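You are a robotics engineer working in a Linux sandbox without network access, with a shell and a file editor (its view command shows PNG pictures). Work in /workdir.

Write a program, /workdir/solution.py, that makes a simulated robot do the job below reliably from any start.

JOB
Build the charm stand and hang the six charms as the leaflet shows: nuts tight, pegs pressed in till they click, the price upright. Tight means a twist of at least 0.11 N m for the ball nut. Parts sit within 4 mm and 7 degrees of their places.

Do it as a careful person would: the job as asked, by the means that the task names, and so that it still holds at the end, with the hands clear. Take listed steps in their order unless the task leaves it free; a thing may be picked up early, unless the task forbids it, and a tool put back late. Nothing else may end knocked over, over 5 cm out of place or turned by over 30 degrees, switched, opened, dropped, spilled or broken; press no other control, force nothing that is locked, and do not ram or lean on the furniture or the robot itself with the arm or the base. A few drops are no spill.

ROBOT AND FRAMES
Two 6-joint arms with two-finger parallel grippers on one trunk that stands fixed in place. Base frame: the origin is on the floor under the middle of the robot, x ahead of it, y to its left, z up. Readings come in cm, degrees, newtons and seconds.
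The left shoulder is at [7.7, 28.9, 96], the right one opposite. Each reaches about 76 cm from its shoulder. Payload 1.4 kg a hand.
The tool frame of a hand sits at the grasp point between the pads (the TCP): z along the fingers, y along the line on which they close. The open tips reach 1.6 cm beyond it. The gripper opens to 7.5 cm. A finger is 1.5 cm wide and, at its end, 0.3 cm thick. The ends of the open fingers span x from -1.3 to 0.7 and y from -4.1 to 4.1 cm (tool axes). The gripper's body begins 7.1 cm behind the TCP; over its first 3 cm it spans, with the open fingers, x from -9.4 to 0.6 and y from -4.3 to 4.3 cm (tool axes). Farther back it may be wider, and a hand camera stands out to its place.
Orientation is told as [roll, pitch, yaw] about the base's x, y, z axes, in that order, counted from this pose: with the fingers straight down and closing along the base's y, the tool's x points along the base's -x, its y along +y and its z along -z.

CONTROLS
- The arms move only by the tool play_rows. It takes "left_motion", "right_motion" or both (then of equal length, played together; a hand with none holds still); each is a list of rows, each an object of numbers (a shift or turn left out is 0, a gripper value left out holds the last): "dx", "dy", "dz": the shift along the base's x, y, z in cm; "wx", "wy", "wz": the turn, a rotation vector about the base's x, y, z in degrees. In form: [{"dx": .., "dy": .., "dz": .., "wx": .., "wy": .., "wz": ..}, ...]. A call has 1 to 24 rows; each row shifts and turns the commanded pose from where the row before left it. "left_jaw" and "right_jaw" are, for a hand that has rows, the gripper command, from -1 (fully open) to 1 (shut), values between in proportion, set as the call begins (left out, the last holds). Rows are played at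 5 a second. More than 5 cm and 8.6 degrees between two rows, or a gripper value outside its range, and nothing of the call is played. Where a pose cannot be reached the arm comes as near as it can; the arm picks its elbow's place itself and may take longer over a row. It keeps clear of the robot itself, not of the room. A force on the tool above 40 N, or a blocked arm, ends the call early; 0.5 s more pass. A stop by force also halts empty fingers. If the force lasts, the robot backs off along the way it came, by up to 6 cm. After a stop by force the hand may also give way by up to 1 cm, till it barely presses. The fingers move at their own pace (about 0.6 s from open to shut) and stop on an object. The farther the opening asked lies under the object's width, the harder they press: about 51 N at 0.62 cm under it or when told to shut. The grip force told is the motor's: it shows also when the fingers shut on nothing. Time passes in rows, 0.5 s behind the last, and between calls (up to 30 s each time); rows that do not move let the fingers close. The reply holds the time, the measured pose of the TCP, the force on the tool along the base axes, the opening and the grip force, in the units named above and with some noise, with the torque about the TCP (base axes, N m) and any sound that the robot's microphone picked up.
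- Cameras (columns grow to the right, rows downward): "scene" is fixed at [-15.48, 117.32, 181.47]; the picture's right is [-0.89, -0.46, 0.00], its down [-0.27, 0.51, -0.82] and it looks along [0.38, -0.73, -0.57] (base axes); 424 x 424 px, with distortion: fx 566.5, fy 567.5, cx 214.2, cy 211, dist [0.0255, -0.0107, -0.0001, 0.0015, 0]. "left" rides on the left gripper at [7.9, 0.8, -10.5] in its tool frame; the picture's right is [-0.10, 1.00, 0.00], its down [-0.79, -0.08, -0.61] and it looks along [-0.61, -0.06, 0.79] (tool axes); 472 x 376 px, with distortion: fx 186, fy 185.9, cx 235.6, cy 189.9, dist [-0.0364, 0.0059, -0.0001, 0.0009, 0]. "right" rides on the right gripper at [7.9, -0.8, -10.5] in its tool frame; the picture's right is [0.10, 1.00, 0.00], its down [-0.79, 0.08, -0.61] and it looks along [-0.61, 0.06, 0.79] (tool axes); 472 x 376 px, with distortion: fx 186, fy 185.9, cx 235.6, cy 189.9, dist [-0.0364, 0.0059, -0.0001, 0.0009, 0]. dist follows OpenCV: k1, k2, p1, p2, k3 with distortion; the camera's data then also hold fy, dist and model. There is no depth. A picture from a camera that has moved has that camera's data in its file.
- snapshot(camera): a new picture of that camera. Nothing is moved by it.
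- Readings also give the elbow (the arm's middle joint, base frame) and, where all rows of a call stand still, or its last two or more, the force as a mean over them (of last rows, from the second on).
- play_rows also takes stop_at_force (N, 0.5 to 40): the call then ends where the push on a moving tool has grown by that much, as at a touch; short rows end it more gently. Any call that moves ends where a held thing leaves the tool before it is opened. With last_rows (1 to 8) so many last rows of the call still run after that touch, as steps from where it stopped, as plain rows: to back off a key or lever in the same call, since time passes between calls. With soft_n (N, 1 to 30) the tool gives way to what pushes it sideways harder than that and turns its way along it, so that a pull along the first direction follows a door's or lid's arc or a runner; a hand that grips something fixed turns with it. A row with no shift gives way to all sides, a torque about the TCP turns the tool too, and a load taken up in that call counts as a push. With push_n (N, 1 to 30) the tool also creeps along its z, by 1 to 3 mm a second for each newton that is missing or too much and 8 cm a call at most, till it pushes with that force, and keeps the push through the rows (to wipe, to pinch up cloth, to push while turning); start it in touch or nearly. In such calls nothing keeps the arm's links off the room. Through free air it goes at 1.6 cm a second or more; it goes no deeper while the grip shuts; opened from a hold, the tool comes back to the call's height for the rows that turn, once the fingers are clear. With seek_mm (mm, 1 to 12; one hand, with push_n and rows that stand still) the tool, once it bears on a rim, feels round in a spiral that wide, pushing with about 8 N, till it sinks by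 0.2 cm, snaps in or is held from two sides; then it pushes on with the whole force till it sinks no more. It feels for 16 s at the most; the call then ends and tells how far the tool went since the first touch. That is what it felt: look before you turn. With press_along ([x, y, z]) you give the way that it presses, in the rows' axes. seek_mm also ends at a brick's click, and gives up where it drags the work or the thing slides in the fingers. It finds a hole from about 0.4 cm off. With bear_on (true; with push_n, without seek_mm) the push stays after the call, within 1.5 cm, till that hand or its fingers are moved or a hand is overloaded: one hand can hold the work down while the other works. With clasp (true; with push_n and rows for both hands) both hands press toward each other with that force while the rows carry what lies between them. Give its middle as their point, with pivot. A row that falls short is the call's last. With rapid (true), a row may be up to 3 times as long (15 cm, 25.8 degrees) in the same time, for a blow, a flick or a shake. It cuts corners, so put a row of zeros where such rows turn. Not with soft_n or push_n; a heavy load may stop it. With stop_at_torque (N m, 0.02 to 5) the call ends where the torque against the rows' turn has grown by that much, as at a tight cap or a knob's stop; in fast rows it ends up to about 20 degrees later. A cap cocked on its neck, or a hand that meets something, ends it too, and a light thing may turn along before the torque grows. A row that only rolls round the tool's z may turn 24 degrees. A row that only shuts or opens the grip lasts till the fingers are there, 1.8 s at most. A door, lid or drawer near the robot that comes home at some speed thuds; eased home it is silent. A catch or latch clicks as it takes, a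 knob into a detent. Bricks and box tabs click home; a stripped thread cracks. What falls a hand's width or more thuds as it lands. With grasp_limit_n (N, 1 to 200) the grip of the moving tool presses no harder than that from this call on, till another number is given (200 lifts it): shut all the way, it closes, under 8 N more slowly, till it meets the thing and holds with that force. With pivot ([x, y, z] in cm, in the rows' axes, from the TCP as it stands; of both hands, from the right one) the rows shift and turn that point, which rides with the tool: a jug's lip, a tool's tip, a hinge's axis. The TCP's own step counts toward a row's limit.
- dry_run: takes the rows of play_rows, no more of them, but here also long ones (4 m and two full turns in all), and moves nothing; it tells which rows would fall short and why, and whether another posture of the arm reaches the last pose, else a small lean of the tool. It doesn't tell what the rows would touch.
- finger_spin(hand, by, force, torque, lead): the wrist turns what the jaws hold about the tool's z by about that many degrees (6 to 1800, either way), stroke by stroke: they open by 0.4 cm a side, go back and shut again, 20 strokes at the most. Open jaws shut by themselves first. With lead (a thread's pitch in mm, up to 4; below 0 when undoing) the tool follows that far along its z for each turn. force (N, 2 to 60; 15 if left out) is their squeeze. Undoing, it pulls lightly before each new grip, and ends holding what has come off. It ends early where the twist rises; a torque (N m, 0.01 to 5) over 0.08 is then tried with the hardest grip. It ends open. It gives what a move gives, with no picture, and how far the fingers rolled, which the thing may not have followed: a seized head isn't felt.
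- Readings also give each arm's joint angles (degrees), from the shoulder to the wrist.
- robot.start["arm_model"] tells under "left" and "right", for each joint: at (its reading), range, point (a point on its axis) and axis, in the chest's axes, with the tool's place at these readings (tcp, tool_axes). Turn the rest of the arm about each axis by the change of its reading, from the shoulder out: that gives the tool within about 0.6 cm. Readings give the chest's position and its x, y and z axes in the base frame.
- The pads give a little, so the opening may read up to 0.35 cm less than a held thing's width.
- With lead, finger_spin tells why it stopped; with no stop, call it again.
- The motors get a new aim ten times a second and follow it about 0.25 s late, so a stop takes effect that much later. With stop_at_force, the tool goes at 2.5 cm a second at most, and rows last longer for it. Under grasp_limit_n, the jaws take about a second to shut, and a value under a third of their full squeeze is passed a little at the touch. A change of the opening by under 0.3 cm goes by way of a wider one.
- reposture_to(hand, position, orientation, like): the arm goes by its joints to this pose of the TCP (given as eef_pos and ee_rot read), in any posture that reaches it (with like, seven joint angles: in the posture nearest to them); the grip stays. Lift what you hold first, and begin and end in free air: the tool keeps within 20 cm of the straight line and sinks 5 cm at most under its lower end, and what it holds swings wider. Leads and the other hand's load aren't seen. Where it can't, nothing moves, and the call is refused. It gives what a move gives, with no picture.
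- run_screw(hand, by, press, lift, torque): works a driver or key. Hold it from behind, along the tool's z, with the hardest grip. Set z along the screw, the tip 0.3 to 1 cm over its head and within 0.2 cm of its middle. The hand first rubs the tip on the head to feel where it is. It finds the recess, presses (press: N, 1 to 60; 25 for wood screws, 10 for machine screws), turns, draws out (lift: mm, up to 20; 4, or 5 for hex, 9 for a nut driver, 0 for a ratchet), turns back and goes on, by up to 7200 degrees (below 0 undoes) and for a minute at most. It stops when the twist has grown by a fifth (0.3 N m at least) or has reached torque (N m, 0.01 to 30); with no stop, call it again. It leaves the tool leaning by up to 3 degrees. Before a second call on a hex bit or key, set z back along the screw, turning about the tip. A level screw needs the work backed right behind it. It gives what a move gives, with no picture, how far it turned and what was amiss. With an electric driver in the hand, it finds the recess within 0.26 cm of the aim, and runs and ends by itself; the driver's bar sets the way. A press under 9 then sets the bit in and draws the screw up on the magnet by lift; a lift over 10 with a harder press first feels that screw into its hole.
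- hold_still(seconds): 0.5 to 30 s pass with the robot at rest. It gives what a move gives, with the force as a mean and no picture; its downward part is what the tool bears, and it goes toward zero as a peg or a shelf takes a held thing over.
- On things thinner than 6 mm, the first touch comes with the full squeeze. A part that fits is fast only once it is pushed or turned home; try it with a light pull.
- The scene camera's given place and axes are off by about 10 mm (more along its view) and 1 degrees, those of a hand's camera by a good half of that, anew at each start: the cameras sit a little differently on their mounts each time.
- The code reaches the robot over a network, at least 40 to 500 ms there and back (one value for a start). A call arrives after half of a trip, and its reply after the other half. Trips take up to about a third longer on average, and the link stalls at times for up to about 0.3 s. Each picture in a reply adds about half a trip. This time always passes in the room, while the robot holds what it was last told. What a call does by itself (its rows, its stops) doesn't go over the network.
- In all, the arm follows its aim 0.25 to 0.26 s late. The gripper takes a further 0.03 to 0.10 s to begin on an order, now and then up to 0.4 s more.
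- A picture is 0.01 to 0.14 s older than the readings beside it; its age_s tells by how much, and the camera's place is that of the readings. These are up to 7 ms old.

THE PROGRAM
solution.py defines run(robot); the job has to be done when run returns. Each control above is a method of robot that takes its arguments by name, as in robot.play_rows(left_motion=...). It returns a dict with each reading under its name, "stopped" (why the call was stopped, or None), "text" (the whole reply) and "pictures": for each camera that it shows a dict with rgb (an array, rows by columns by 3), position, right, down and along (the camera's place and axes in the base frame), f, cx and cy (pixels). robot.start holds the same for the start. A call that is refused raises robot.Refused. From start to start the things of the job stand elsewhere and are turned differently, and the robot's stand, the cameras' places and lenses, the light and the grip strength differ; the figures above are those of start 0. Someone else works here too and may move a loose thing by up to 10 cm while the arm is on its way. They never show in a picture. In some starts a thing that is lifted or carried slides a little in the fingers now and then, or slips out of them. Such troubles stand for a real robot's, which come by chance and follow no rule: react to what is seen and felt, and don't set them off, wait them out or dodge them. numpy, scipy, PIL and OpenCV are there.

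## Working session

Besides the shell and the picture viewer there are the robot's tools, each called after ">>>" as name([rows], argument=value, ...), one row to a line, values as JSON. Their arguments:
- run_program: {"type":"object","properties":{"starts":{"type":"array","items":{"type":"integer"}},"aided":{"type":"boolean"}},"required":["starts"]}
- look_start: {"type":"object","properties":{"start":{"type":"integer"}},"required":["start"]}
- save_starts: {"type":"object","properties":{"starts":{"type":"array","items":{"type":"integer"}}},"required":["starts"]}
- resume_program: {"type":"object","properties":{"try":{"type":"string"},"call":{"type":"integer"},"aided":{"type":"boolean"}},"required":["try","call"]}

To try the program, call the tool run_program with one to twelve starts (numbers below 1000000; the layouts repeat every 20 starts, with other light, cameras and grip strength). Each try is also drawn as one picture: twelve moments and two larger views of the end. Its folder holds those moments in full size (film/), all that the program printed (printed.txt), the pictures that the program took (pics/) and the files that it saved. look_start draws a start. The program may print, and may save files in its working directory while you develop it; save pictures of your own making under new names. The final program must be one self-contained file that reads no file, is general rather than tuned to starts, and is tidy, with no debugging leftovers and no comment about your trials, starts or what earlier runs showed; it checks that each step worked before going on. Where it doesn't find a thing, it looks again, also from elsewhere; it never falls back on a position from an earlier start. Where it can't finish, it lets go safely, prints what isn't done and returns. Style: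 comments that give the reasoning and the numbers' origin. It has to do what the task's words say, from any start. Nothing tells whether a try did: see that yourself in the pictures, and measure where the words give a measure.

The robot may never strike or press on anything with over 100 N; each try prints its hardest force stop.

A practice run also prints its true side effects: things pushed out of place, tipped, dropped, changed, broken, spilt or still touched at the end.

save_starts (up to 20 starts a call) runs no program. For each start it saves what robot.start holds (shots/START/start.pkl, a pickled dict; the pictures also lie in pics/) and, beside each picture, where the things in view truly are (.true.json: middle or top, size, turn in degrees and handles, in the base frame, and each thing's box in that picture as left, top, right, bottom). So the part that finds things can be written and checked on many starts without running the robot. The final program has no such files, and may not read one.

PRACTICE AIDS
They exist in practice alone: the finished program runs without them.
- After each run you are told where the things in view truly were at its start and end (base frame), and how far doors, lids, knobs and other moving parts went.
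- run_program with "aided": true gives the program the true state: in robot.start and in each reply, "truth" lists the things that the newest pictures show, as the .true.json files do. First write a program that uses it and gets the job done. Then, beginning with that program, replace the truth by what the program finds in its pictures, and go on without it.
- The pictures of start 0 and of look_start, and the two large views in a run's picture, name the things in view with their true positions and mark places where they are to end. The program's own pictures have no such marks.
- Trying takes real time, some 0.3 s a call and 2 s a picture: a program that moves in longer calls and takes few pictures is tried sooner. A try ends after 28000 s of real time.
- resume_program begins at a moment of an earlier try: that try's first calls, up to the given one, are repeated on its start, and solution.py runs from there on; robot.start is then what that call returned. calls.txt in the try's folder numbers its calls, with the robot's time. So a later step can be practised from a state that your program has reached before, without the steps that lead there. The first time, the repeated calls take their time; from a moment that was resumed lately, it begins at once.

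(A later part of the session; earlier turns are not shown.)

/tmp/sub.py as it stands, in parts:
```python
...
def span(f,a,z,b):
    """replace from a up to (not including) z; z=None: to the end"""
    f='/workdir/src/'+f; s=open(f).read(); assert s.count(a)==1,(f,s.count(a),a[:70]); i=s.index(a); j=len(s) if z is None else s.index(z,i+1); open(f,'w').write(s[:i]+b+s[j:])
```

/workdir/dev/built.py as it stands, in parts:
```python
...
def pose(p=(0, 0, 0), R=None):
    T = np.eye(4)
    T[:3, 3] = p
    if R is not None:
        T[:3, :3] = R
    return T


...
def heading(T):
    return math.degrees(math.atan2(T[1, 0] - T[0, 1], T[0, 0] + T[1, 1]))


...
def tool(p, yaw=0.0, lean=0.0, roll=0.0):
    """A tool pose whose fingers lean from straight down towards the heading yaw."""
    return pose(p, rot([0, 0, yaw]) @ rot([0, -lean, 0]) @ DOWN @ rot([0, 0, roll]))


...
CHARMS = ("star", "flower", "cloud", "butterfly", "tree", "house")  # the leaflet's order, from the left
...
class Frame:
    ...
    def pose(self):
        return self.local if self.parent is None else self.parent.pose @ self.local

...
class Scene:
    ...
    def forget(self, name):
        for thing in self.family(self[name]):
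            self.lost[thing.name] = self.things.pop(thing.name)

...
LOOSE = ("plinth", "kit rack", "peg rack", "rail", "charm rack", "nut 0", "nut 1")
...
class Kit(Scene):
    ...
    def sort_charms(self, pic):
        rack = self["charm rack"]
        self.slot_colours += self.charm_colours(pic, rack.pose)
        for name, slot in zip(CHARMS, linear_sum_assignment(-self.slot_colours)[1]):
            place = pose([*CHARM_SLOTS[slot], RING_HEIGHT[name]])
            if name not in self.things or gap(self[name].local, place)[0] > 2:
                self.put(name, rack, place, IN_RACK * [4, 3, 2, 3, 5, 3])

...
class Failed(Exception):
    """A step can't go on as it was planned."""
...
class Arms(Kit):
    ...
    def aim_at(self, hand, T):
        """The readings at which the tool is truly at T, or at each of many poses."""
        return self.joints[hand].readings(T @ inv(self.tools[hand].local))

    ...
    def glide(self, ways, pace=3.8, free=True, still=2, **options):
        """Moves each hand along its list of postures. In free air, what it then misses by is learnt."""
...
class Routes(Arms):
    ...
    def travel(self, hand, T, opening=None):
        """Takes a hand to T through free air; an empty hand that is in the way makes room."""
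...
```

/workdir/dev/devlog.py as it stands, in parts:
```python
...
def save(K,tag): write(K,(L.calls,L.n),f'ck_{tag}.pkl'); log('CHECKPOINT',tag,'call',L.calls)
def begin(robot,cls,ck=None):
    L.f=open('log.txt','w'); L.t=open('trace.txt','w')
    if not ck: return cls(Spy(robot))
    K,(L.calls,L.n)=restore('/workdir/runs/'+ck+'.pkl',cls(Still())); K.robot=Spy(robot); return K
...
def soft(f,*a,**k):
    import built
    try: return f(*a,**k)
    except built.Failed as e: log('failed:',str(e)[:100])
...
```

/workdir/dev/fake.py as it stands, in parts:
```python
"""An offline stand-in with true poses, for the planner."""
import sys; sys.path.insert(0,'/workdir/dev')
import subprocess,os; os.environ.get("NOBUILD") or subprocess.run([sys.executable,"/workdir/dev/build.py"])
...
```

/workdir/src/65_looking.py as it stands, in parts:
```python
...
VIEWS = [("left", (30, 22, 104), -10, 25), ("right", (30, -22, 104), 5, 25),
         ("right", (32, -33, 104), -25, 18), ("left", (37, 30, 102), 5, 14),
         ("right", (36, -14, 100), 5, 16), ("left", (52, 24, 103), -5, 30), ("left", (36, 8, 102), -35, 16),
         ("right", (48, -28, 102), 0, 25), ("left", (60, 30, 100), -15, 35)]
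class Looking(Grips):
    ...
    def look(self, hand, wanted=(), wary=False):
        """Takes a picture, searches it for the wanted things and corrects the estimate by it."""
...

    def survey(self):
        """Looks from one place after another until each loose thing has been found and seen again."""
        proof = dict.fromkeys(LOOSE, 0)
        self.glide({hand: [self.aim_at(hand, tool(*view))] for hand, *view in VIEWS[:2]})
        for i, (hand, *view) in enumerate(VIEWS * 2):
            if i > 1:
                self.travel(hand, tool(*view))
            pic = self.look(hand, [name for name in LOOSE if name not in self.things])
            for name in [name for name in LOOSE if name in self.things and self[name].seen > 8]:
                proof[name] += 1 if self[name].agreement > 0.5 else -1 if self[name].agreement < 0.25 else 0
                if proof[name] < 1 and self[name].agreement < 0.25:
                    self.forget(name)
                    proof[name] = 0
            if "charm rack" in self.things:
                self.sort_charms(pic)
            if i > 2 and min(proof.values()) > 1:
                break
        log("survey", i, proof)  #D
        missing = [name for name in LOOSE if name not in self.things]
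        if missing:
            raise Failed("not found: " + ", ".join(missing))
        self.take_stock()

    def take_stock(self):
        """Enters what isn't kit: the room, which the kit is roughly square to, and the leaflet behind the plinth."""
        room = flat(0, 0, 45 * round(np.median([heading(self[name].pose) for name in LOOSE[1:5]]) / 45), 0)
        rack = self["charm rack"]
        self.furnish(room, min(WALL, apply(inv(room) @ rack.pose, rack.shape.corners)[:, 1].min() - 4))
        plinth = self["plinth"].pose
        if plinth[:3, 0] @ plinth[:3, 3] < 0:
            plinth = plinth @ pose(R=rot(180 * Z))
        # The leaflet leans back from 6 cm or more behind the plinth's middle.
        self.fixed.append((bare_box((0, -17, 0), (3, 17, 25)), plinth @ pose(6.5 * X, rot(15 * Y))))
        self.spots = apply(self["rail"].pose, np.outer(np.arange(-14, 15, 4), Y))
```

```bash
cd /workdir; grep -H -B2 "PLACED \(flower\|star\|cloud\|house\|butterfly\|tree\|header\)" runs/033*/log.txt | grep -v "^--" | cut -c10-230 | awk 'NR%3!=1' | head -50; cat /tmp/s1.txt /tmp/s2.txt | cut -c1-600
```

```text
start21/log.txt-[552|1030] LOOK 191 right peg1:0.33/12 star:0.00/46
start21/log.txt:[552|1030] PLACED star 75 0.0 [ 0.04 -0.    0.  ] [-0. -0. -0.] [(54.3, 7.9, 78.9, -79.0, 0)] [(54.5, -3.9, 74.9, -89.0, 0)]
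start21/log.txt-[583|1085] LOOK 204 right star:0.00/45 flower:0.07/46
start21/log.txt:[583|1085] PLACED flower 79 0.04 [ 0.17 -0.    0.03] [-0.08 -0.02  0.07] [(54.1, 2.9, 79.0, -90.0, 0)] [(54.5, -3.9, 74.9, -89.0, 0)]
start21/log.txt-[613|1138] LOOK 217 right star:0.00/46 flower:0.00/45 cloud:0.03/34 house:0.40/15
start21/log.txt:[613|1138] PLACED cloud 56 0.02 [-0.15 -0.   -0.01] [-0.02  0.02  0.  ] [(54.2, -1.5, 78.6, -92.0, 0)] [(54.5, -3.9, 74.9, -89.0, 0)]
start21/log.txt-[642|1188] LOOK 230 right kitrack:0.52/50 star:0.00/43 flower:0.00/44 cloud:0.00/32 house:0.50/20
start21/log.txt:[642|1188] PLACED butterfly 67 0.76 [ 0.08 -0.02 -0.07] [-0.04 -0.24  0.83] [(54.2, -6.2, 87.1, -89.0, 0)] [(54.5, -3.9, 74.9, -89.0, 0)]
start21/log.txt-[670|1235] LOOK 243 right kitrack:0.55/20 price:0.56/25 star:0.00/44 flower:0.00/48 cloud:0.00/35 house:0.57/21
start21/log.txt:[670|1235] PLACED tree 74 0.84 [-0.08 -0.02 -0.  ] [-0.64  0.08  0.58] [(54.2, -10.8, 87.1, -88.0, 2)] [(54.5, -3.9, 74.9, -89.0, 0)]
start21/log.txt-[781|1410] LOOK 277 right peg2:0.14/14 star:0.00/45 flower:0.00/23
start21/log.txt:[781|1410] PLACED header 189 0.93 [ 0.01 -0.05  0.03] [-0.03 -0.26  0.16] [(56.7, -4.0, 92.2, -89.0, 0)] [(54.5, -3.9, 74.9, -89.0, 0)]
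start23/log.txt-[657|904] LOOK 224 right plinth:0.04/78 post1:0.29/24 peg0:0.22/37 peg1:0.00/13 peg2:0.03/39 peg3:0.00/31 peg4:0.00/20 peg5:0.00/28 rail:0.29/128 flower:0.00/52
start23/log.txt:[657|904] PLACED flower 86 0.0 [-0.05 -0.    0.  ] [-0.01  0.    0.02] [(74.1, 10.9, 76.6, -75.0, 44)] [(60.4, -16.6, 74.9, -105.0, 0)]
start23/log.txt-[787|1127] LOOK 261 right price:0.22/27 peg0:0.00/40 peg1:0.00/46 peg2:0.00/34 peg3:0.12/32 peg4:0.00/30 peg5:0.00/36 rail:0.00/133 flower:0.00/55 cloud:0.00/39
start23/log.txt:[787|1127] PLACED cloud 67 0.0 [-0.03  0.    0.  ] [ 0.    0.   -0.01] [(63.6, 4.6, 76.8, 99.0, 0)] [(42.3, -6.6, 74.9, 169.0, 0)]
start23/log.txt-[875|1282] LOOK 292 right plinth:0.16/51 price:0.00/47 post0:0.45/31 post1:0.51/51 peg0:0.00/28 peg1:0.00/36 peg2:0.00/19 peg3:0.00/25 peg4:0.00/33 peg5:0.00/40 rail:0.00/140 flower:0.00/50 cloud:0.00/35 b
start23/log.txt:[875|1282] PLACED butterfly 66 0.0 [-0.01  0.   -0.  ] [0. 0. 0.] [(62.4, -1.0, 78.9, -92.0, 0)] [(62.6, 14.0, 74.9, 106.0, 0)]
start23/log.txt-[957|1404] LOOK 319 right plinth:0.20/66 price:0.02/53 post0:0.47/17 post1:0.36/28 peg0:0.10/29 peg1:0.04/25 peg2:0.00/32 peg3:0.00/41 peg4:0.00/36 peg5:0.00/15 rail:0.00/111 flower:0.00/48 cloud:0.00/37 b
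start23/log.txt:[957|1404] PLACED house 71 0.0 [ 0. -0.  0.] [-0.01 -0.   -0.  ] [(66.0, -8.6, 77.1, -79.0, 0)] [(62.6, 14.0, 74.9, 106.0, 0)]
start23/log.txt-[1031|1555] LOOK 343 right plinth:0.10/73 price:0.03/34 header:0.01/134 post0:0.29/14 peg0:0.00/61 peg2:0.00/47 peg3:0.00/18 rail:0.02/44 nut0:0.33/6 cloud:0.00/27 butterfly:0.00/46 house:0.00/7
start23/log.txt:[1031|1555] PLACED header 162 0.01 [ 0.   -0.    0.16] [ 0.02  0.   -0.01] [(73.5, 7.1, 75.8, -85.0, 109)] [(64.6, 13.5, 74.9, 89.0, 0)]
start34/log.txt-[594|1020] LOOK 226 right peg1:0.12/8 peg2:0.55/47 star:0.00/50
start34/log.txt:[594|1020] PLACED star 80 0.0 [ 0.06  0.   -0.  ] [ 0.01 -0.01 -0.  ] [(54.7, 7.8, 78.9, -86.0, 0)] [(55.1, -4.1, 74.9, -90.0, 0)]
start34/log.txt-[625|1074] LOOK 239 right peg0:0.40/20 star:0.00/47 flower:0.00/48
start34/log.txt:[625|1074] PLACED flower 74 0.0 [-0.1 -0.  -0. ] [-0.01  0.01 -0.  ] [(54.6, 2.8, 79.0, -91.0, 0)] [(55.1, -4.1, 74.9, -90.0, 0)]
start34/log.txt-[656|1128] LOOK 252 right peg5:0.31/13 star:0.00/47 flower:0.00/50
start34/log.txt:[656|1128] PLACED cloud 55 0.93 [-0.03 -0.06 -0.05] [-0.58  0.01  0.26] [(54.6, -1.8, 87.4, -90.0, 1)] [(55.1, -4.1, 74.9, -90.0, 0)]
start34/log.txt-[686|1179] LOOK 265 right pegrack:0.00/11 peg5:0.16/19 star:0.00/43 flower:0.00/47 house:0.42/12
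start34/log.txt:[686|1179] PLACED butterfly 60 0.82 [-0.04  0.05 -0.02] [ 0.59 -0.05 -0.21] [(54.6, -6.3, 87.1, -90.0, 2)] [(55.1, -4.1, 74.9, -90.0, 0)]
start34/log.txt-[716|1229] LOOK 278 right pegrack:0.00/10 peg5:0.25/12 star:0.00/45 flower:0.00/52 house:0.43/23
start34/log.txt:[716|1229] PLACED tree 73 0.88 [-0.11  0.   -0.05] [-0.14  0.06  0.47] [(54.5, -11.0, 87.0, -89.0, 1)] [(55.1, -4.1, 74.9, -90.0, 0)]
start34/log.txt-[748|1279] LOOK 291 right price:0.45/20 pegrack:0.00/12 peg5:0.07/15 star:0.00/30 flower:0.00/47 house:0.38/40
start34/log.txt:[748|1279] PLACED house 58 0.33 [-0.01 -0.02 -0.02] [-0.26  0.05 -0.04] [(54.6, -15.6, 86.9, -91.0, 1)] [(55.1, -4.1, 74.9, -90.0, 0)]
start34/log.txt-[788|1358] LOOK 305 right star:0.00/25 flower:0.00/29 house:0.00/10
start34/log.txt:[788|1358] PLACED header 136 0.99 [-0.02  0.03  0.03] [-0.03 -0.01 -0.08] [(57.3, -4.1, 92.2, -90.0, 0)] [(55.1, -4.1, 74.9, -90.0, 0)]
```

```bash
cd /workdir; cat /tmp/s1.txt /tmp/s2.txt | cut -c1-900; ps aux | grep sim.py | head; sed -n 1,94p src/40_vision.py
```

```text
agent     9350  0.0  0.0   4320  2632 ?        S    00:38   0:00 grep sim.py
# ---------------------------------------------------------------- pictures


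def sample(image, uv):
    count = uv.size // 2
    grid = np.zeros((count // 512 + 1, 512, 2), np.float32)  # remap takes no long rows
    grid.reshape(-1, 2)[:count] = uv.reshape(-1, 2)
    values = cv2.remap(image, grid, None, cv2.INTER_LINEAR, borderMode=cv2.BORDER_REPLICATE)
    return values.reshape(-1, *image.shape[2:])[:count].reshape(uv.shape[:-1] + image.shape[2:])


def likeness(tint, colour):
    """From 0 to 1: how well tints (two log ratios and lightness) fit rows of the palette."""
    u, v, along, across, darkest, lightest = np.moveaxis(colour, -1, 0)
    size = np.hypot(u, v)
    a = ((tint[..., 0] * u + tint[..., 1] * v) / size - size) / along
    b = (tint[..., 0] * v - tint[..., 1] * u) / (size * across)
    c = np.maximum(np.maximum(darkest - tint[..., 2], tint[..., 2] - lightest), 0) / 0.12
    a *= a
    return np.exp(-0.5 * (a * a + b * b + c * c))


class Picture:
    """A hand camera's picture with its lens."""

    def __init__(self, data, hand):
        self.hand = hand
        self.rgb = np.asarray(data["rgb"], np.float32) / 255
        self.size = np.array(self.rgb.shape[1::-1])
        self.f = np.array([data["f"], data.get("fy", data["f"])])
        self.centre = np.array([data["cx"], data["cy"]])
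        self.dist = np.array(data.get("dist", np.zeros(5)), float)
        log = np.log(cv2.GaussianBlur(self.rgb, (0, 0), 0.8) + 0.02)
        self.tint = np.dstack([log[..., 0] - log[..., 1], log[..., 1] - log[..., 2], log[..., 1]])
        self.maps = {}

    def project(self, Q):
        depth = np.maximum(Q[..., 2], 0.1)
        x, y = Q[..., 0] / depth, Q[..., 1] / depth
        r = np.minimum(x * x + y * y, 4)
        k1, k2, p1, p2 = self.dist[:4]
        k = 1 + r * (k1 + k2 * r)
        uv = np.stack([x * k + 2 * p1 * x * y + p2 * (r + 2 * x * x), y * k + p1 * (r + 2 * y * y) + 2 * p2 * x * y], -1)
        return uv * self.f + self.centre

    def within(self, Q, uv, margin=4):
        return (Q[..., 2] > 2) & (uv > margin).all(-1) & (uv < self.size - 1 - margin).all(-1)

    def map(self, material):
        if material not in self.maps:
            self.maps[material] = likeness(self.tint, PALETTE[material]).astype(np.float32)
        return self.maps[material]

    def lookup(self, Q, material):
        """The likeness to a material at points in the camera's frame; 0 outside the picture."""
        uv = self.project(Q)
        return sample(self.map(material), uv) * self.within(Q, uv, 0)

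    def rate(self, probes, poses):
        """For each pose in the camera's frame: the material inside an outline, less that outside it."""
        points = np.einsum("kij,nj->kni", poses[:, :3, :3], probes[:, :6].reshape(-1, 3)) + poses[:, None, :3, 3]
        points = points.reshape(len(poses), -1, 2, 3).astype(np.float32)
        total = np.zeros(len(poses))
        for material in np.unique(probes[:, 6]).astype(int):
            found = self.lookup(points[:, probes[:, 6] == material], material)
            total += (found[..., 0] * (1 - found[..., 1])).sum(1)
        return total / len(probes)

    def steps(self, marks, uv, normal, reach):
        """Looks across each edge, reach pixels either way, for the step of colour that it should make.

        Returns each pixel's exact offset and score, and whether the edge can be seen where it should be."""
        t = np.arange(-reach - 2, reach + 3.0)
        path = uv[:, None] + t[:, None] * normal[:, None]
        side = 0.8 * normal[:, None, ::-1] * [1, -1]
        rgb = (sample(self.rgb, path) + sample(self.rgb, path + side) + sample(self.rgb, path - side)) / 3
        tint = sample(self.tint, path)
        material, kind = marks[:, 10].astype(int), marks[:, 11, None]
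        like = likeness(tint, PALETTE[material][:, None])
        inside, outside = like[:, :-4], like[:, 4:]
        step = rgb[:, 2:] - rgb[:, :-2]
        size = np.linalg.norm(step, axis=2)
        before, at, after = size[:, :-2], size[:, 1:-1], size[:, 2:]
        peak = (at > before) & (at >= after)
        offset = t[2:-2] + np.where(peak, (before - after) / np.minimum(2 * (before - 2 * at + after), -1e-6), 0)
        pale = (material >= M["white"])[:, None]  # as pale as the room, so anything may lie beyond
        fitting = np.select([kind == HOLE, kind == CREASE, pale],
                            [(0.2 + 0.8 * outside) * (step[:, 1:-1].sum(2) > 0), 0.5 * inside * outside, 0.1 + 0.9 * inside],
                            (0.05 + 0.95 * inside) * (1 - 0.9 * outside))
        middle = [reach, reach + 4]
        dark = likeness(tint[:, middle], PALETTE[M["black"]]).min(1) > 0.5
        blends = pale[:, 0] & (like[:, middle].min(1) > 0.4) & (at[:, reach] < 0.03)
        return offset, peak * fitting * at ** 2 / (at ** 2 + 0.05 ** 2), ~dark & ~blends
```

```bash
cd /workdir; cat > /tmp/p3.py <<'EOF'
import sys; sys.path.insert(0,'/workdir/dev')
from sub import *
span('65_looking.py','    def survey(self):','    def take_stock','''    def views(self):
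        """Takes the hands to one view after another, the second time round a little elsewhere; yields the hand."""
        for scatter, (hand, place, yaw, lean) in itertools.product((0, 1), VIEWS):
            shift, turn = self.random.uniform(-1, 1, (2, 3)) * scatter * [[7, 7, 3], [20, 8, 0]]
            with contextlib.suppress(NoWay):
                self.travel(hand, tool(place + shift, yaw + turn[0], lean + turn[1]))
                yield hand

    def survey(self):
        """Looks from one place after another until each loose thing has been found and seen again."""
        proof = dict.fromkeys(LOOSE, 0)
        self.glide({hand: [self.aim_at(hand, tool(*view))] for hand, *view in VIEWS[:2]})
        for i, hand in enumerate(self.views()):
            pic = self.look(hand, [name for name in LOOSE if name not in self.things], wary=True)
            for name in [name for name in LOOSE if name in self.things and self[name].seen > 8]:
                accord = min(self.accord(self[name]), self[name].agreement)
                proof[name] = proof[name] + 1 if accord > 0.45 else min(proof[name] - 1, 1) if accord < 0.25 else proof[name]
                if proof[name] < 1 and accord < 0.25:
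                    self.forget(name)
                    proof[name] = 0
            if "charm rack" in self.things:
                self.sort_charms(pic)
            log("survey", i, proof)  #D
            if i > 2 and min(proof.values()) > 1:
                break
        missing = [name for name in LOOSE if name not in self.things]
        if missing:
            raise Failed("not found: " + ", ".join(missing))
        self.take_stock()

''')
EOF
cat dev/sub.py; python3 /tmp/p3.py; cat > solution.py <<'EOF'
import sys; sys.path.insert(0,'/workdir/dev')
from built_s import *
@guarded
def run(robot):
    K=begin(robot,Job); soft(K.survey); save(K,'survey')
    for n,t in K.things.items():
        if t.parent is None or n in CHARMS: log('GOT',n,t.pose[:3,3],heading(t.pose))
EOF
cat dev/build.py; cat dev/t1.py | head -40; sed -n 1,60p dev/fake.py
```

```text
def sub(f,a,b):
    f='/workdir/src/'+f; s=open(f).read(); assert s.count(a)==1,(f,s.count(a),a[:70]); open(f,'w').write(s.replace(a,b))
def span(f,a,z,b):
    """replace from a up to (not including) z; z=None: to the end"""
    f='/workdir/src/'+f; s=open(f).read(); assert s.count(a)==1,(f,s.count(a),a[:70]); i=s.index(a); j=len(s) if z is None else s.index(z,i+1); open(f,'w').write(s[:i]+b+s[j:])
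import glob,sys,re
src='\n\n'.join(open(f).read().strip('\n')+'\n' for f in sorted(glob.glob('/workdir/src/*.py')))
open('/workdir/dev/built.py','w').write('from devlog import *\n'+src)
if 'final' in sys.argv:
    open('/workdir/solution.py','w').write(''.join(l for l in src.splitlines(True) if not l.rstrip().endswith('#D')))
from fake import *
L.quiet=not os.environ.get('DBG')
for st in map(int,sys.argv[1:]):
    LL=[e for e in pickle.load(open(f'/workdir/runs/008_start{st}/log.pkl','rb')) if 'snap' in e]; TP=truth_poses(tr(st))
    R=Still(st); K=Looking(R); K.mounts={e['snap']:inv(readT(e['r'],e['snap']))@camT(e['pic']) for e in LL[:2]}
    for h in HANDS: K.eyes[h].local=K.mounts[h].copy()
    inn=[];ts=[];ag=[]
    for i,e in enumerate(LL):
        t=time.time(); K.command.clear(); K.take(e['r']); R.snapshot=lambda camera:{'pictures':{camera:e['pic']}}; h=e['snap']
        before=inv(K.eyes[h].pose)@K['plinth'].pose if 'plinth' in K.things else None
        pic=K.look(h,[n for n in LOOSE if n not in K.things] if i<4 else [])
        if 'charm rack' in K.things: K.sort_charms(pic)
        if i>3: inn.append(norm((inv(inv(K.eyes[h].pose)@K['plinth'].pose)@before)[:3,3])); ts.append(time.time()-t)
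        ag+=[t.agreement for t in K.things.values() if t.seen>15]
    out=[]
    for n in LOOSE:
        if n not in K.things: out.append(n+' MISSING'); continue
        c=[m for m in TP if m[:3]==n[:3]]; G=TP['plinth']@inv(K['plinth'].pose) if st!=5 else np.eye(4)
        d=min((inv(TP[m])@G@K[n].pose for m in c),key=lambda d:norm(d[:3,3])); out.append(f'{n[:3]} {d[:2,3]} {heading(d) if n[0]!="n" else 0:.1f}')
    print(st,K.seated,f'inn {np.mean(inn):.2f} {np.max(inn):.2f} t {np.mean(ts):.2f} ag {np.mean(ag):.2f} low {np.mean(np.array(ag)<.5):.2f}',*out[1:],'abs',(K['plinth'].pose-TP['plinth'])[:2,3])
"""An offline stand-in with true poses, for the planner."""
import sys; sys.path.insert(0,'/workdir/dev')
import subprocess,os; os.environ.get("NOBUILD") or subprocess.run([sys.executable,"/workdir/dev/build.py"])
from built import *
import pickle,json,time
exec(open('/workdir/dev/off.py').read().split("np.set_printoptions(precision=2,suppress=True,linewidth=170)")[1])
class FakeRobot:
    class Refused(Exception): pass
    def __init__(s,st): s.start=pickle.load(open(f'/workdir/shots/{st}/start.pkl','rb'))
    def reposture_to(s,**k): raise s.Refused()
def world(cls,st):
    K=cls(FakeRobot(st)); t=tr(st); TP=truth_poses(t)
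    for n,T in TP.items():
        K.put(n,None,T,np.zeros(6))
        for part,p in RACKS.get(n,{}).items(): K.put(part,K[n],pose(p),np.zeros(6))
    for n in CHARMS:
        c=[x for x in t if x['name']==n+' charm'][0]['centre']; p=apply(inv(K['charm rack'].pose),c); K.put(n,K['charm rack'],pose([p[0],p[1],RING_HEIGHT[n]]),np.zeros(6))
    return K
def describe(T):
    z=T[:3,2]; yaw=math.degrees(math.atan2(z[1],z[0])); lean=math.degrees(math.acos(-z[2])); r=rotvec(inv(tool([0,0,0],yaw,lean))@T)[2]
    return f'y{yaw:.0f} l{lean:.0f} r{r:.0f}'
```

```bash
cd /workdir; sed -i 's/built_s/built/' solution.py; python3 dev/build.py; cat /tmp/s1.txt /tmp/s2.txt | cut -c1-700
```

```text
== 2 calls 418 looks 247 clock 1279 cpu 87: left post: l0.2 | right post: l1.0 HAND | rail: r1.7 HAND | nut 0 started: l1.6 | nut 1 started: r1.6 | price: l0.7 | peg 1: hole 6 peg 0 plan 7.8 l2.6 | peg 2: hole 1 peg 1 plan 6.4 l2.6 | peg 3: hole 5 peg 2 plan 4.7 l2.6 | peg 4: hole 4 peg 3 plan 5.5 l2.6 | peg 5: hole 2 peg 5 plan 5.2 r2.6 | peg 6: hole 3 peg 4 plan 6.6 r2.6 | star: r0.3 | flower: r0.5 | cloud: r0.3 | butterfly: r0.3 | tree: r0.3 | house: r0.3 | header: l3.1 HAND HAND
== 0 calls 415 looks 242 clock 1225 cpu 83: left post: l0.2 | DRAW: [65. -7.] 1 (73) -> [61. -5.] -5 (68) | right post: FAILED no way to hold it @install>fetch>chain_of FAILED no way to hold it @install>fetch>chain_of | rail: l1.7 HAND | nut 1 started: l1.6 | nut 0 started: r2.0 | price: l0.7 | peg 1: hole 6 peg 0 plan 8.0 l2.6 | peg 2: hole 1 peg 1 plan 7.1 l2.6 | peg 3: hole 5 peg 2 plan 4.9 l2.6 | peg 4: hole 4 peg 3 plan 5.8 l2.6 | peg 5: hole 2 peg 5 plan 6.9 r2.6 | peg 6: hole 3 peg 4 plan 7.1 l2.6 | star: r0.3 | flower: r0.3 | cloud: r0.3 | butterfly: r0.3 | tree: r0.3 | house: r0.3 | header: l3.5 HAND
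```

>>> run_program(starts=[44,45,52,54,56,40,41,42,43,46], aided=true)

```text
start 44: the program ran to its end; ended at 73 s after 30 calls; force stops 0; side effects: none; picture: runs/037_start44/film.png
truly, at the start (base frame, cm): stand plinth middle [44.5, -39.0, 74.9], turned -142.0 degrees; stand post middle [65.8, -18.4, 83.5], turned -132.0 degrees; stand post middle [61.1, -23.6, 83.5], turned -132.0 degrees; peg rail middle [24.9, -23.3, 75.2], turned -134.0 degrees; star charm middle [22.1, -62.5, 77.8], turned -136.0 degrees; flower charm middle [19.9, -52.1, 77.9], turned -136.0 degrees; cloud charm middle [28.3, -69.0, 77.5], turned -136.0 degrees; butterfly charm middle [26.2, -58.6, 77.8], turned -136.0 degrees; tree charm middle [15.9, -55.9, 77.8], turned -136.0 degrees; house charm middle [32.4, -65.1, 77.8], turned -136.0 degrees; header sign middle [57.1, -15.3, 77.9], turned -132.0 degrees; price board middle [51.1, -9.9, 77.7], turned -132.0 degrees; ball nut middle [51.6, 2.4, 75.2], turned -8.0 degrees; ball nut middle [45.9, -21.4, 75.2], turned 79.0 degrees; charm peg middle [38.9, -17.8, 75.8], turned -129.0 degrees; charm peg middle [36.3, -21.0, 75.8], turned -129.0 degrees
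truly, at the end (base frame, cm): stand plinth middle [44.5, -39.0, 74.9], turned -142.0 degrees; stand post middle [65.8, -18.4, 83.5], turned -132.0 degrees; stand post middle [61.1, -23.6, 83.5], turned -132.0 degrees; peg rail middle [24.9, -23.3, 75.2], turned -134.0 degrees; star charm middle [22.1, -62.5, 77.8], turned -136.0 degrees; flower charm middle [19.9, -52.1, 77.9], turned -136.0 degrees; cloud charm middle [28.3, -69.0, 77.5], turned -136.0 degrees; butterfly charm middle [26.2, -58.6, 77.8], turned -136.0 degrees; tree charm middle [15.9, -55.9, 77.8], turned -136.0 degrees; house charm middle [32.4, -65.1, 77.8], turned -136.0 degrees; header sign middle [57.1, -15.3, 77.9], turned -132.0 degrees; price board middle [51.1, -9.9, 77.7], turned -132.0 degrees; ball nut middle [51.6, 2.4, 75.2], turned -8.0 degrees; ball nut middle [45.9, -21.4, 75.2], turned 79.0 degrees; charm peg middle [38.9, -17.8, 75.8], turned -129.0 degrees; charm peg middle [36.3, -21.0, 75.8], turned -129.0 degrees

start 45: the program ran to its end; ended at 20 s after 13 calls; force stops 0; side effects: none; picture: runs/037_start45/film.png
truly, at the start (base frame, cm): stand plinth middle [56.9, -11.1, 74.9], turned 98.0 degrees; stand post middle [61.2, 19.3, 83.5], turned -85.0 degrees; stand post middle [61.9, 12.3, 83.5], turned -85.0 degrees; peg rail middle [36.2, -15.5, 75.2], turned -93.0 degrees; star charm middle [55.7, -41.4, 77.8], turned -96.0 degrees; flower charm middle [47.3, -34.9, 77.9], turned -96.0 degrees; cloud charm middle [64.6, -42.3, 77.5], turned -96.0 degrees; butterfly charm middle [56.3, -35.8, 77.8], turned -96.0 degrees; tree charm middle [46.7, -40.5, 77.8], turned -96.0 degrees; house charm middle [65.2, -36.8, 77.8], turned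 -96.0 degrees; header sign middle [53.1, 15.0, 77.9], turned -85.0 degrees; price board middle [45.1, 14.2, 77.7], turned -85.0 degrees; ball nut middle [39.0, 23.3, 75.2], turned 83.0 degrees; ball nut middle [67.2, 29.1, 75.2], turned -115.0 degrees; charm peg middle [42.7, 3.4, 75.8], turned -84.0 degrees; charm peg middle [43.1, -0.6, 75.8], turned -84.0 degrees
truly, at the end (base frame, cm): stand plinth middle [56.9, -11.1, 74.9], turned 98.0 degrees; stand post middle [61.2, 19.3, 83.5], turned -85.0 degrees; stand post middle [61.9, 12.3, 83.5], turned -85.0 degrees; peg rail middle [36.2, -15.5, 75.2], turned -93.0 degrees; star charm middle [55.7, -41.4, 77.8], turned -96.0 degrees; flower charm middle [47.3, -34.9, 77.9], turned -96.0 degrees; cloud charm middle [64.6, -42.3, 77.5], turned -96.0 degrees; butterfly charm middle [56.3, -35.8, 77.8], turned -96.0 degrees; tree charm middle [46.7, -40.5, 77.8], turned -96.0 degrees; house charm middle [65.2, -36.8, 77.8], turned -96.0 degrees; header sign middle [53.1, 15.0, 77.9], turned -85.0 degrees; price board middle [45.1, 14.2, 77.7], turned -85.0 degrees; ball nut middle [39.0, 23.3, 75.2], turned 83.0 degrees; ball nut middle [67.2, 29.1, 75.2], turned -115.0 degrees; charm peg middle [42.7, 3.4, 75.8], turned -84.0 degrees; charm peg middle [43.1, -0.6, 75.8], turned -84.0 degrees

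start 52: the program ran to its end; ended at 18 s after 11 calls; force stops 0; side effects: none; picture: runs/037_start52/film.png
truly, at the start (base frame, cm): stand plinth middle [62.1, -0.5, 74.9], turned -93.0 degrees; stand post middle [68.0, 28.1, 83.5], turned -92.0 degrees; stand post middle [67.7, 21.1, 83.5], turned -92.0 degrees; peg rail middle [41.4, 6.5, 75.2], turned -84.0 degrees; star charm middle [55.3, -29.5, 77.8], turned -83.0 degrees; flower charm middle [45.7, -25.0, 77.9], turned -83.0 degrees; cloud charm middle [64.2, -28.4, 77.5], turned -83.0 degrees; butterfly charm middle [54.6, -23.9, 77.8], turned -83.0 degrees; tree charm middle [46.4, -30.6, 77.8], turned -83.0 degrees; house charm middle [63.6, -22.8, 77.8], turned -83.0 degrees; header sign middle [59.4, 25.0, 77.9], turned -92.0 degrees; price board middle [51.4, 25.3, 77.7], turned -92.0 degrees; ball nut middle [41.8, 26.5, 75.2], turned 35.0 degrees; ball nut middle [42.2, 35.1, 75.2], turned -27.0 degrees; charm peg middle [50.1, 6.3, 75.8], turned -90.0 degrees; charm peg middle [50.1, 2.3, 75.8], turned -90.0 degrees
truly, at the end (base frame, cm): stand plinth middle [62.1, -0.5, 74.9], turned -93.0 degrees; stand post middle [68.0, 28.1, 83.5], turned -92.0 degrees; stand post middle [67.7, 21.1, 83.5], turned -92.0 degrees; peg rail middle [41.4, 6.5, 75.2], turned -84.0 degrees; star charm middle [55.3, -29.5, 77.8], turned -83.0 degrees; flower charm middle [45.7, -25.0, 77.9], turned -83.0 degrees; cloud charm middle [64.2, -28.4, 77.5], turned -83.0 degrees; butterfly charm middle [54.6, -23.9, 77.8], turned -83.0 degrees; tree charm middle [46.4, -30.6, 77.8], turned -83.0 degrees; house charm middle [63.6, -22.8, 77.8], turned -83.0 degrees; header sign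 middle [59.4, 25.0, 77.9], turned -92.0 degrees; price board middle [51.4, 25.3, 77.7], turned -92.0 degrees; ball nut middle [41.8, 26.5, 75.2], turned 35.0 degrees; ball nut middle [42.2, 35.1, 75.2], turned -27.0 degrees; charm peg middle [50.1, 6.3, 75.8], turned -90.0 degrees; charm peg middle [50.1, 2.3, 75.8], turned -90.0 degrees

start 54: the program ran to its end; ended at 20 s after 13 calls; force stops 0; side effects: none; picture: runs/037_start54/film.png
truly, at the start (base frame, cm): stand plinth middle [55.5, -4.7, 74.9], turned -89.0 degrees; stand post middle [55.6, 26.2, 83.5], turned -91.0 degrees; stand post middle [55.4, 19.2, 83.5], turned -91.0 degrees; peg rail middle [31.1, -0.7, 75.2], turned -94.0 degrees; star charm middle [47.6, -38.8, 77.8], turned -84.0 degrees; flower charm middle [38.1, -34.1, 77.9], turned -84.0 degrees; cloud charm middle [56.6, -37.9, 77.5], turned -84.0 degrees; butterfly charm middle [47.1, -33.2, 77.8], turned -84.0 degrees; tree charm middle [38.7, -39.7, 77.8], turned -84.0 degrees; house charm middle [56.0, -32.4, 77.8], turned -84.0 degrees; header sign middle [47.0, 22.9, 77.9], turned -91.0 degrees; price board middle [39.0, 23.0, 77.7], turned -91.0 degrees; ball nut middle [66.6, 21.8, 75.2], turned 55.0 degrees; ball nut middle [29.5, 24.9, 75.2], turned 180.0 degrees; charm peg middle [38.4, -1.9, 75.8], turned -73.0 degrees; charm peg middle [39.5, -5.8, 75.8], turned -73.0 degrees
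truly, at the end (base frame, cm): stand plinth middle [55.5, -4.7, 74.9], turned -89.0 degrees; stand post middle [55.6, 26.2, 83.5], turned -91.0 degrees; stand post middle [55.4, 19.2, 83.5], turned -91.0 degrees; peg rail middle [31.1, -0.7, 75.2], turned -94.0 degrees; star charm middle [47.6, -38.8, 77.8], turned -84.0 degrees; flower charm middle [38.1, -34.1, 77.9], turned -84.0 degrees; cloud charm middle [56.6, -37.9, 77.5], turned -84.0 degrees; butterfly charm middle [47.1, -33.2, 77.8], turned -84.0 degrees; tree charm middle [38.7, -39.7, 77.8], turned -84.0 degrees; house charm middle [56.0, -32.4, 77.8], turned -84.0 degrees; header sign middle [47.0, 22.9, 77.9], turned -91.0 degrees; price board middle [39.0, 23.0, 77.7], turned -91.0 degrees; ball nut middle [66.6, 21.8, 75.2], turned 55.0 degrees; ball nut middle [29.5, 24.9, 75.2], turned 180.0 degrees; charm peg middle [38.4, -1.9, 75.8], turned -73.0 degrees; charm peg middle [39.5, -5.8, 75.8], turned -73.0 degrees

start 56: the program ran to its end; ended at 41 s after 20 calls; force stops 0; side effects: none; picture: runs/037_start56/film.png
truly, at the start (base frame, cm): stand plinth middle [59.2, -0.3, 74.9], turned -90.0 degrees; stand post middle [63.5, 27.9, 83.5], turned -90.0 degrees; stand post middle [63.4, 20.9, 83.5], turned -90.0 degrees; peg rail middle [39.4, -2.1, 75.2], turned -97.0 degrees; star charm middle [54.8, -32.0, 77.8], turned -68.0 degrees; flower charm middle [44.3, -30.2, 77.9], turned -68.0 degrees; cloud charm middle [63.1, -28.6, 77.5], turned -68.0 degrees; butterfly charm middle [52.7, -26.8, 77.8], turned -68.0 degrees; tree charm middle [46.4, -35.3, 77.8], turned -68.0 degrees; house charm middle [61.0, -23.4, 77.8], turned -68.0 degrees; header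 sign middle [54.9, 24.5, 77.9], turned -90.0 degrees; price board middle [46.9, 24.5, 77.7], turned -90.0 degrees; ball nut middle [71.5, 18.1, 75.2], turned -166.0 degrees; ball nut middle [51.9, 36.4, 75.2], turned -146.0 degrees; charm peg middle [49.6, 9.3, 75.8], turned -93.0 degrees; charm peg middle [49.4, 5.2, 75.8], turned -93.0 degrees
truly, at the end (base frame, cm): stand plinth middle [59.2, -0.3, 74.9], turned -90.0 degrees; stand post middle [63.5, 27.9, 83.5], turned -90.0 degrees; stand post middle [63.4, 20.9, 83.5], turned -90.0 degrees; peg rail middle [39.4, -2.1, 75.2], turned -97.0 degrees; star charm middle [54.8, -32.0, 77.8], turned -68.0 degrees; flower charm middle [44.3, -30.2, 77.9], turned -68.0 degrees; cloud charm middle [63.1, -28.6, 77.5], turned -68.0 degrees; butterfly charm middle [52.7, -26.8, 77.8], turned -68.0 degrees; tree charm middle [46.4, -35.3, 77.8], turned -68.0 degrees; house charm middle [61.0, -23.4, 77.8], turned -68.0 degrees; header sign middle [54.9, 24.5, 77.9], turned -90.0 degrees; price board middle [46.9, 24.5, 77.7], turned -90.0 degrees; ball nut middle [71.5, 18.1, 75.2], turned -166.0 degrees; ball nut middle [51.9, 36.4, 75.2], turned -146.0 degrees; charm peg middle [49.6, 9.3, 75.8], turned -93.0 degrees; charm peg middle [49.4, 5.2, 75.8], turned -93.0 degrees

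start 40: the program ran to its end; ended at 18 s after 11 calls; force stops 0; side effects: none; picture: runs/037_start40/film.png
truly, at the start (base frame, cm): stand plinth middle [65.1, -6.6, 74.9], turned -89.0 degrees; stand post middle [66.0, 23.4, 83.5], turned -89.0 degrees; stand post middle [66.1, 16.4, 83.5], turned -89.0 degrees; peg rail middle [41.6, 6.8, 75.2], turned -91.0 degrees; star charm middle [58.1, -34.5, 77.8], turned -95.0 degrees; flower charm middle [49.7, -28.1, 77.9], turned -95.0 degrees; cloud charm middle [67.1, -35.3, 77.5], turned -95.0 degrees; butterfly charm middle [58.6, -29.0, 77.8], turned -95.0 degrees; tree charm middle [49.2, -33.7, 77.8], turned -95.0 degrees; house charm middle [67.6, -29.8, 77.8], turned -95.0 degrees; header sign middle [57.6, 19.7, 77.9], turned -89.0 degrees; price board middle [49.6, 19.5, 77.7], turned -89.0 degrees; ball nut middle [39.8, 27.7, 75.2], turned 30.0 degrees; ball nut middle [54.6, 29.6, 75.2], turned 90.0 degrees; charm peg middle [49.6, 3.5, 75.8], turned -97.0 degrees; charm peg middle [49.1, -0.5, 75.8], turned -97.0 degrees
truly, at the end (base frame, cm): stand plinth middle [65.1, -6.6, 74.9], turned -89.0 degrees; stand post middle [66.0, 23.4, 83.5], turned -89.0 degrees; stand post middle [66.1, 16.4, 83.5], turned -89.0 degrees; peg rail middle [41.6, 6.8, 75.2], turned -91.0 degrees; star charm middle [58.1, -34.5, 77.8], turned -95.0 degrees; flower charm middle [49.7, -28.1, 77.9], turned -95.0 degrees; cloud charm middle [67.1, -35.3, 77.5], turned -95.0 degrees; butterfly charm middle [58.6, -29.0, 77.8], turned -95.0 degrees; tree charm middle [49.2, -33.7, 77.8], turned -95.0 degrees; house charm middle [67.6, -29.8, 77.8], turned -95.0 degrees; header sign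 middle [57.6, 19.7, 77.9], turned -89.0 degrees; price board middle [49.6, 19.5, 77.7], turned -89.0 degrees; ball nut middle [39.8, 27.7, 75.2], turned 30.0 degrees; ball nut middle [54.6, 29.6, 75.2], turned 90.0 degrees; charm peg middle [49.6, 3.5, 75.8], turned -97.0 degrees; charm peg middle [49.1, -0.5, 75.8], turned -97.0 degrees

start 41: the program ran to its end; ended at 20 s after 11 calls; force stops 0; side effects: none; picture: runs/037_start41/film.png
truly, at the start (base frame, cm): stand plinth middle [54.8, -4.0, 74.9], turned -90.0 degrees; stand post middle [54.0, 25.0, 83.5], turned -90.0 degrees; stand post middle [54.0, 18.0, 83.5], turned -90.0 degrees; peg rail middle [30.9, -2.3, 75.2], turned -97.0 degrees; star charm middle [47.5, -32.9, 77.8], turned -79.0 degrees; flower charm middle [37.7, -29.1, 77.9], turned -79.0 degrees; cloud charm middle [56.4, -31.2, 77.5], turned -79.0 degrees; butterfly charm middle [46.5, -27.4, 77.8], turned -79.0 degrees; tree charm middle [38.7, -34.6, 77.8], turned -79.0 degrees; house charm middle [55.3, -25.7, 77.8], turned -79.0 degrees; header sign middle [45.5, 21.6, 77.9], turned -90.0 degrees; price board middle [37.5, 21.6, 77.7], turned -90.0 degrees; ball nut middle [42.4, 10.9, 75.2], turned -108.0 degrees; ball nut middle [43.7, 5.7, 75.2], turned -177.0 degrees; charm peg middle [39.4, 2.0, 75.8], turned -91.0 degrees; charm peg middle [39.3, -2.1, 75.8], turned -91.0 degrees
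truly, at the end (base frame, cm): stand plinth middle [54.8, -4.0, 74.9], turned -90.0 degrees; stand post middle [54.0, 25.0, 83.5], turned -90.0 degrees; stand post middle [54.0, 18.0, 83.5], turned -90.0 degrees; peg rail middle [30.9, -2.3, 75.2], turned -97.0 degrees; star charm middle [47.5, -32.9, 77.8], turned -79.0 degrees; flower charm middle [37.7, -29.1, 77.9], turned -79.0 degrees; cloud charm middle [56.4, -31.2, 77.5], turned -79.0 degrees; butterfly charm middle [46.5, -27.4, 77.8], turned -79.0 degrees; tree charm middle [38.7, -34.6, 77.8], turned -79.0 degrees; house charm middle [55.3, -25.7, 77.8], turned -79.0 degrees; header sign middle [45.5, 21.6, 77.9], turned -90.0 degrees; price board middle [37.5, 21.6, 77.7], turned -90.0 degrees; ball nut middle [42.4, 10.9, 75.2], turned -108.0 degrees; ball nut middle [43.7, 5.7, 75.2], turned -177.0 degrees; charm peg middle [39.4, 2.0, 75.8], turned -91.0 degrees; charm peg middle [39.3, -2.1, 75.8], turned -91.0 degrees

start 42: the program ran to its end; ended at 19 s after 11 calls; force stops 0; side effects: none; picture: runs/037_start42/film.png
truly, at the start (base frame, cm): stand plinth middle [59.2, -4.7, 74.9], turned -90.0 degrees; stand post middle [66.0, 27.4, 83.5], turned -90.0 degrees; stand post middle [66.0, 20.4, 83.5], turned -90.0 degrees; peg rail middle [37.0, -8.1, 75.2], turned -89.0 degrees; star charm middle [56.8, -34.4, 77.8], turned -90.0 degrees; flower charm middle [47.8, -28.8, 77.9], turned -90.0 degrees; cloud charm middle [65.8, -34.4, 77.5], turned -90.0 degrees; butterfly charm middle [56.8, -28.8, 77.8], turned -90.0 degrees; tree charm middle [47.8, -34.4, 77.8], turned -90.0 degrees; house charm middle [65.8, -28.8, 77.8], turned -90.0 degrees; header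 sign middle [57.5, 24.0, 77.9], turned -90.0 degrees; price board middle [49.5, 24.0, 77.7], turned -90.0 degrees; ball nut middle [39.2, 21.5, 75.2], turned -31.0 degrees; ball nut middle [39.4, 12.0, 75.2], turned -87.0 degrees; charm peg middle [48.5, 6.8, 75.8], turned -92.0 degrees; charm peg middle [48.3, 2.7, 75.8], turned -92.0 degrees
truly, at the end (base frame, cm): stand plinth middle [59.2, -4.7, 74.9], turned -90.0 degrees; stand post middle [66.0, 27.4, 83.5], turned -90.0 degrees; stand post middle [66.0, 20.4, 83.5], turned -90.0 degrees; peg rail middle [37.0, -8.1, 75.2], turned -89.0 degrees; star charm middle [56.8, -34.4, 77.8], turned -90.0 degrees; flower charm middle [47.8, -28.8, 77.9], turned -90.0 degrees; cloud charm middle [65.8, -34.4, 77.5], turned -90.0 degrees; butterfly charm middle [56.8, -28.8, 77.8], turned -90.0 degrees; tree charm middle [47.8, -34.4, 77.8], turned -90.0 degrees; house charm middle [65.8, -28.8, 77.8], turned -90.0 degrees; header sign middle [57.5, 24.0, 77.9], turned -90.0 degrees; price board middle [49.5, 24.0, 77.7], turned -90.0 degrees; ball nut middle [39.2, 21.5, 75.2], turned -31.0 degrees; ball nut middle [39.4, 12.0, 75.2], turned -87.0 degrees; charm peg middle [48.5, 6.8, 75.8], turned -92.0 degrees; charm peg middle [48.3, 2.7, 75.8], turned -92.0 degrees

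start 43: the program ran to its end; ended at 23 s after 13 calls; force stops 0; side effects: none; picture: runs/037_start43/film.png
truly, at the start (base frame, cm): stand plinth middle [63.4, 1.4, 74.9], turned -81.0 degrees; stand post middle [66.6, 33.5, 83.5], turned -83.0 degrees; stand post middle [67.4, 26.5, 83.5], turned -83.0 degrees; peg rail middle [40.7, -12.8, 75.2], turned -90.0 degrees; star charm middle [58.3, -32.2, 77.8], turned -67.0 degrees; flower charm middle [47.8, -30.7, 77.9], turned -67.0 degrees; cloud charm middle [66.5, -28.7, 77.5], turned -67.0 degrees; butterfly charm middle [56.1, -27.1, 77.8], turned -67.0 degrees; tree charm middle [50.0, -35.8, 77.8], turned -67.0 degrees; house charm middle [64.3, -23.5, 77.8], turned -67.0 degrees; header sign middle [58.5, 29.0, 77.9], turned -83.0 degrees; price board middle [50.6, 28.0, 77.7], turned -83.0 degrees; ball nut middle [47.9, 16.5, 75.2], turned -100.0 degrees; ball nut middle [41.5, 27.2, 75.2], turned -30.0 degrees; charm peg middle [47.6, 4.8, 75.8], turned -88.0 degrees; charm peg middle [47.7, 0.7, 75.8], turned -88.0 degrees
truly, at the end (base frame, cm): stand plinth middle [63.4, 1.4, 74.9], turned -81.0 degrees; stand post middle [66.6, 33.5, 83.5], turned -83.0 degrees; stand post middle [67.4, 26.5, 83.5], turned -83.0 degrees; peg rail middle [40.7, -12.8, 75.2], turned -90.0 degrees; star charm middle [58.3, -32.2, 77.8], turned -67.0 degrees; flower charm middle [47.8, -30.7, 77.9], turned -67.0 degrees; cloud charm middle [66.5, -28.7, 77.5], turned -67.0 degrees; butterfly charm middle [56.1, -27.1, 77.8], turned -67.0 degrees; tree charm middle [50.0, -35.8, 77.8], turned -67.0 degrees; house charm middle [64.3, -23.5, 77.8], turned -67.0 degrees; header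 sign middle [58.5, 29.0, 77.9], turned -83.0 degrees; price board middle [50.6, 28.0, 77.7], turned -83.0 degrees; ball nut middle [47.9, 16.5, 75.2], turned -100.0 degrees; ball nut middle [41.5, 27.2, 75.2], turned -30.0 degrees; charm peg middle [47.6, 4.8, 75.8], turned -88.0 degrees; charm peg middle [47.7, 0.7, 75.8], turned -88.0 degrees

start 46: the program ran to its end; ended at 19 s after 11 calls; force stops 0; side effects: none; picture: runs/037_start46/film.png
truly, at the start (base frame, cm): stand plinth middle [56.2, -5.6, 74.9], turned -88.0 degrees; stand post middle [59.6, 22.6, 83.5], turned -111.0 degrees; stand post middle [57.0, 16.1, 83.5], turned -111.0 degrees; peg rail middle [29.0, -12.1, 75.2], turned -91.0 degrees; star charm middle [50.8, -37.8, 77.8], turned -61.0 degrees; flower charm middle [40.2, -37.2, 77.9], turned -61.0 degrees; cloud charm middle [58.7, -33.5, 77.5], turned -61.0 degrees; butterfly charm middle [48.1, -32.9, 77.8], turned -61.0 degrees; tree charm middle [42.8, -42.1, 77.8], turned -61.0 degrees; house charm middle [56.0, -28.6, 77.8], turned -61.0 degrees; header sign middle [50.4, 22.4, 77.9], turned -111.0 degrees; price board middle [42.9, 25.4, 77.7], turned -111.0 degrees; ball nut middle [35.2, 30.9, 75.2], turned -146.0 degrees; ball nut middle [46.0, 7.5, 75.2], turned -130.0 degrees; charm peg middle [39.6, 4.3, 75.8], turned -95.0 degrees; charm peg middle [39.3, 0.2, 75.8], turned -95.0 degrees
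truly, at the end (base frame, cm): stand plinth middle [56.2, -5.6, 74.9], turned -88.0 degrees; stand post middle [59.6, 22.6, 83.5], turned -111.0 degrees; stand post middle [57.0, 16.1, 83.5], turned -111.0 degrees; peg rail middle [29.0, -12.1, 75.2], turned -91.0 degrees; star charm middle [50.8, -37.8, 77.8], turned -61.0 degrees; flower charm middle [40.2, -37.2, 77.9], turned -61.0 degrees; cloud charm middle [58.7, -33.5, 77.5], turned -61.0 degrees; butterfly charm middle [48.1, -32.9, 77.8], turned -61.0 degrees; tree charm middle [42.8, -42.1, 77.8], turned -61.0 degrees; house charm middle [56.0, -28.6, 77.8], turned -61.0 degrees; header sign middle [50.4, 22.4, 77.9], turned -111.0 degrees; price board middle [42.9, 25.4, 77.7], turned -111.0 degrees; ball nut middle [35.2, 30.9, 75.2], turned -146.0 degrees; ball nut middle [46.0, 7.5, 75.2], turned -130.0 degrees; charm peg middle [39.6, 4.3, 75.8], turned -95.0 degrees; charm peg middle [39.3, 0.2, 75.8], turned -95.0 degrees
```

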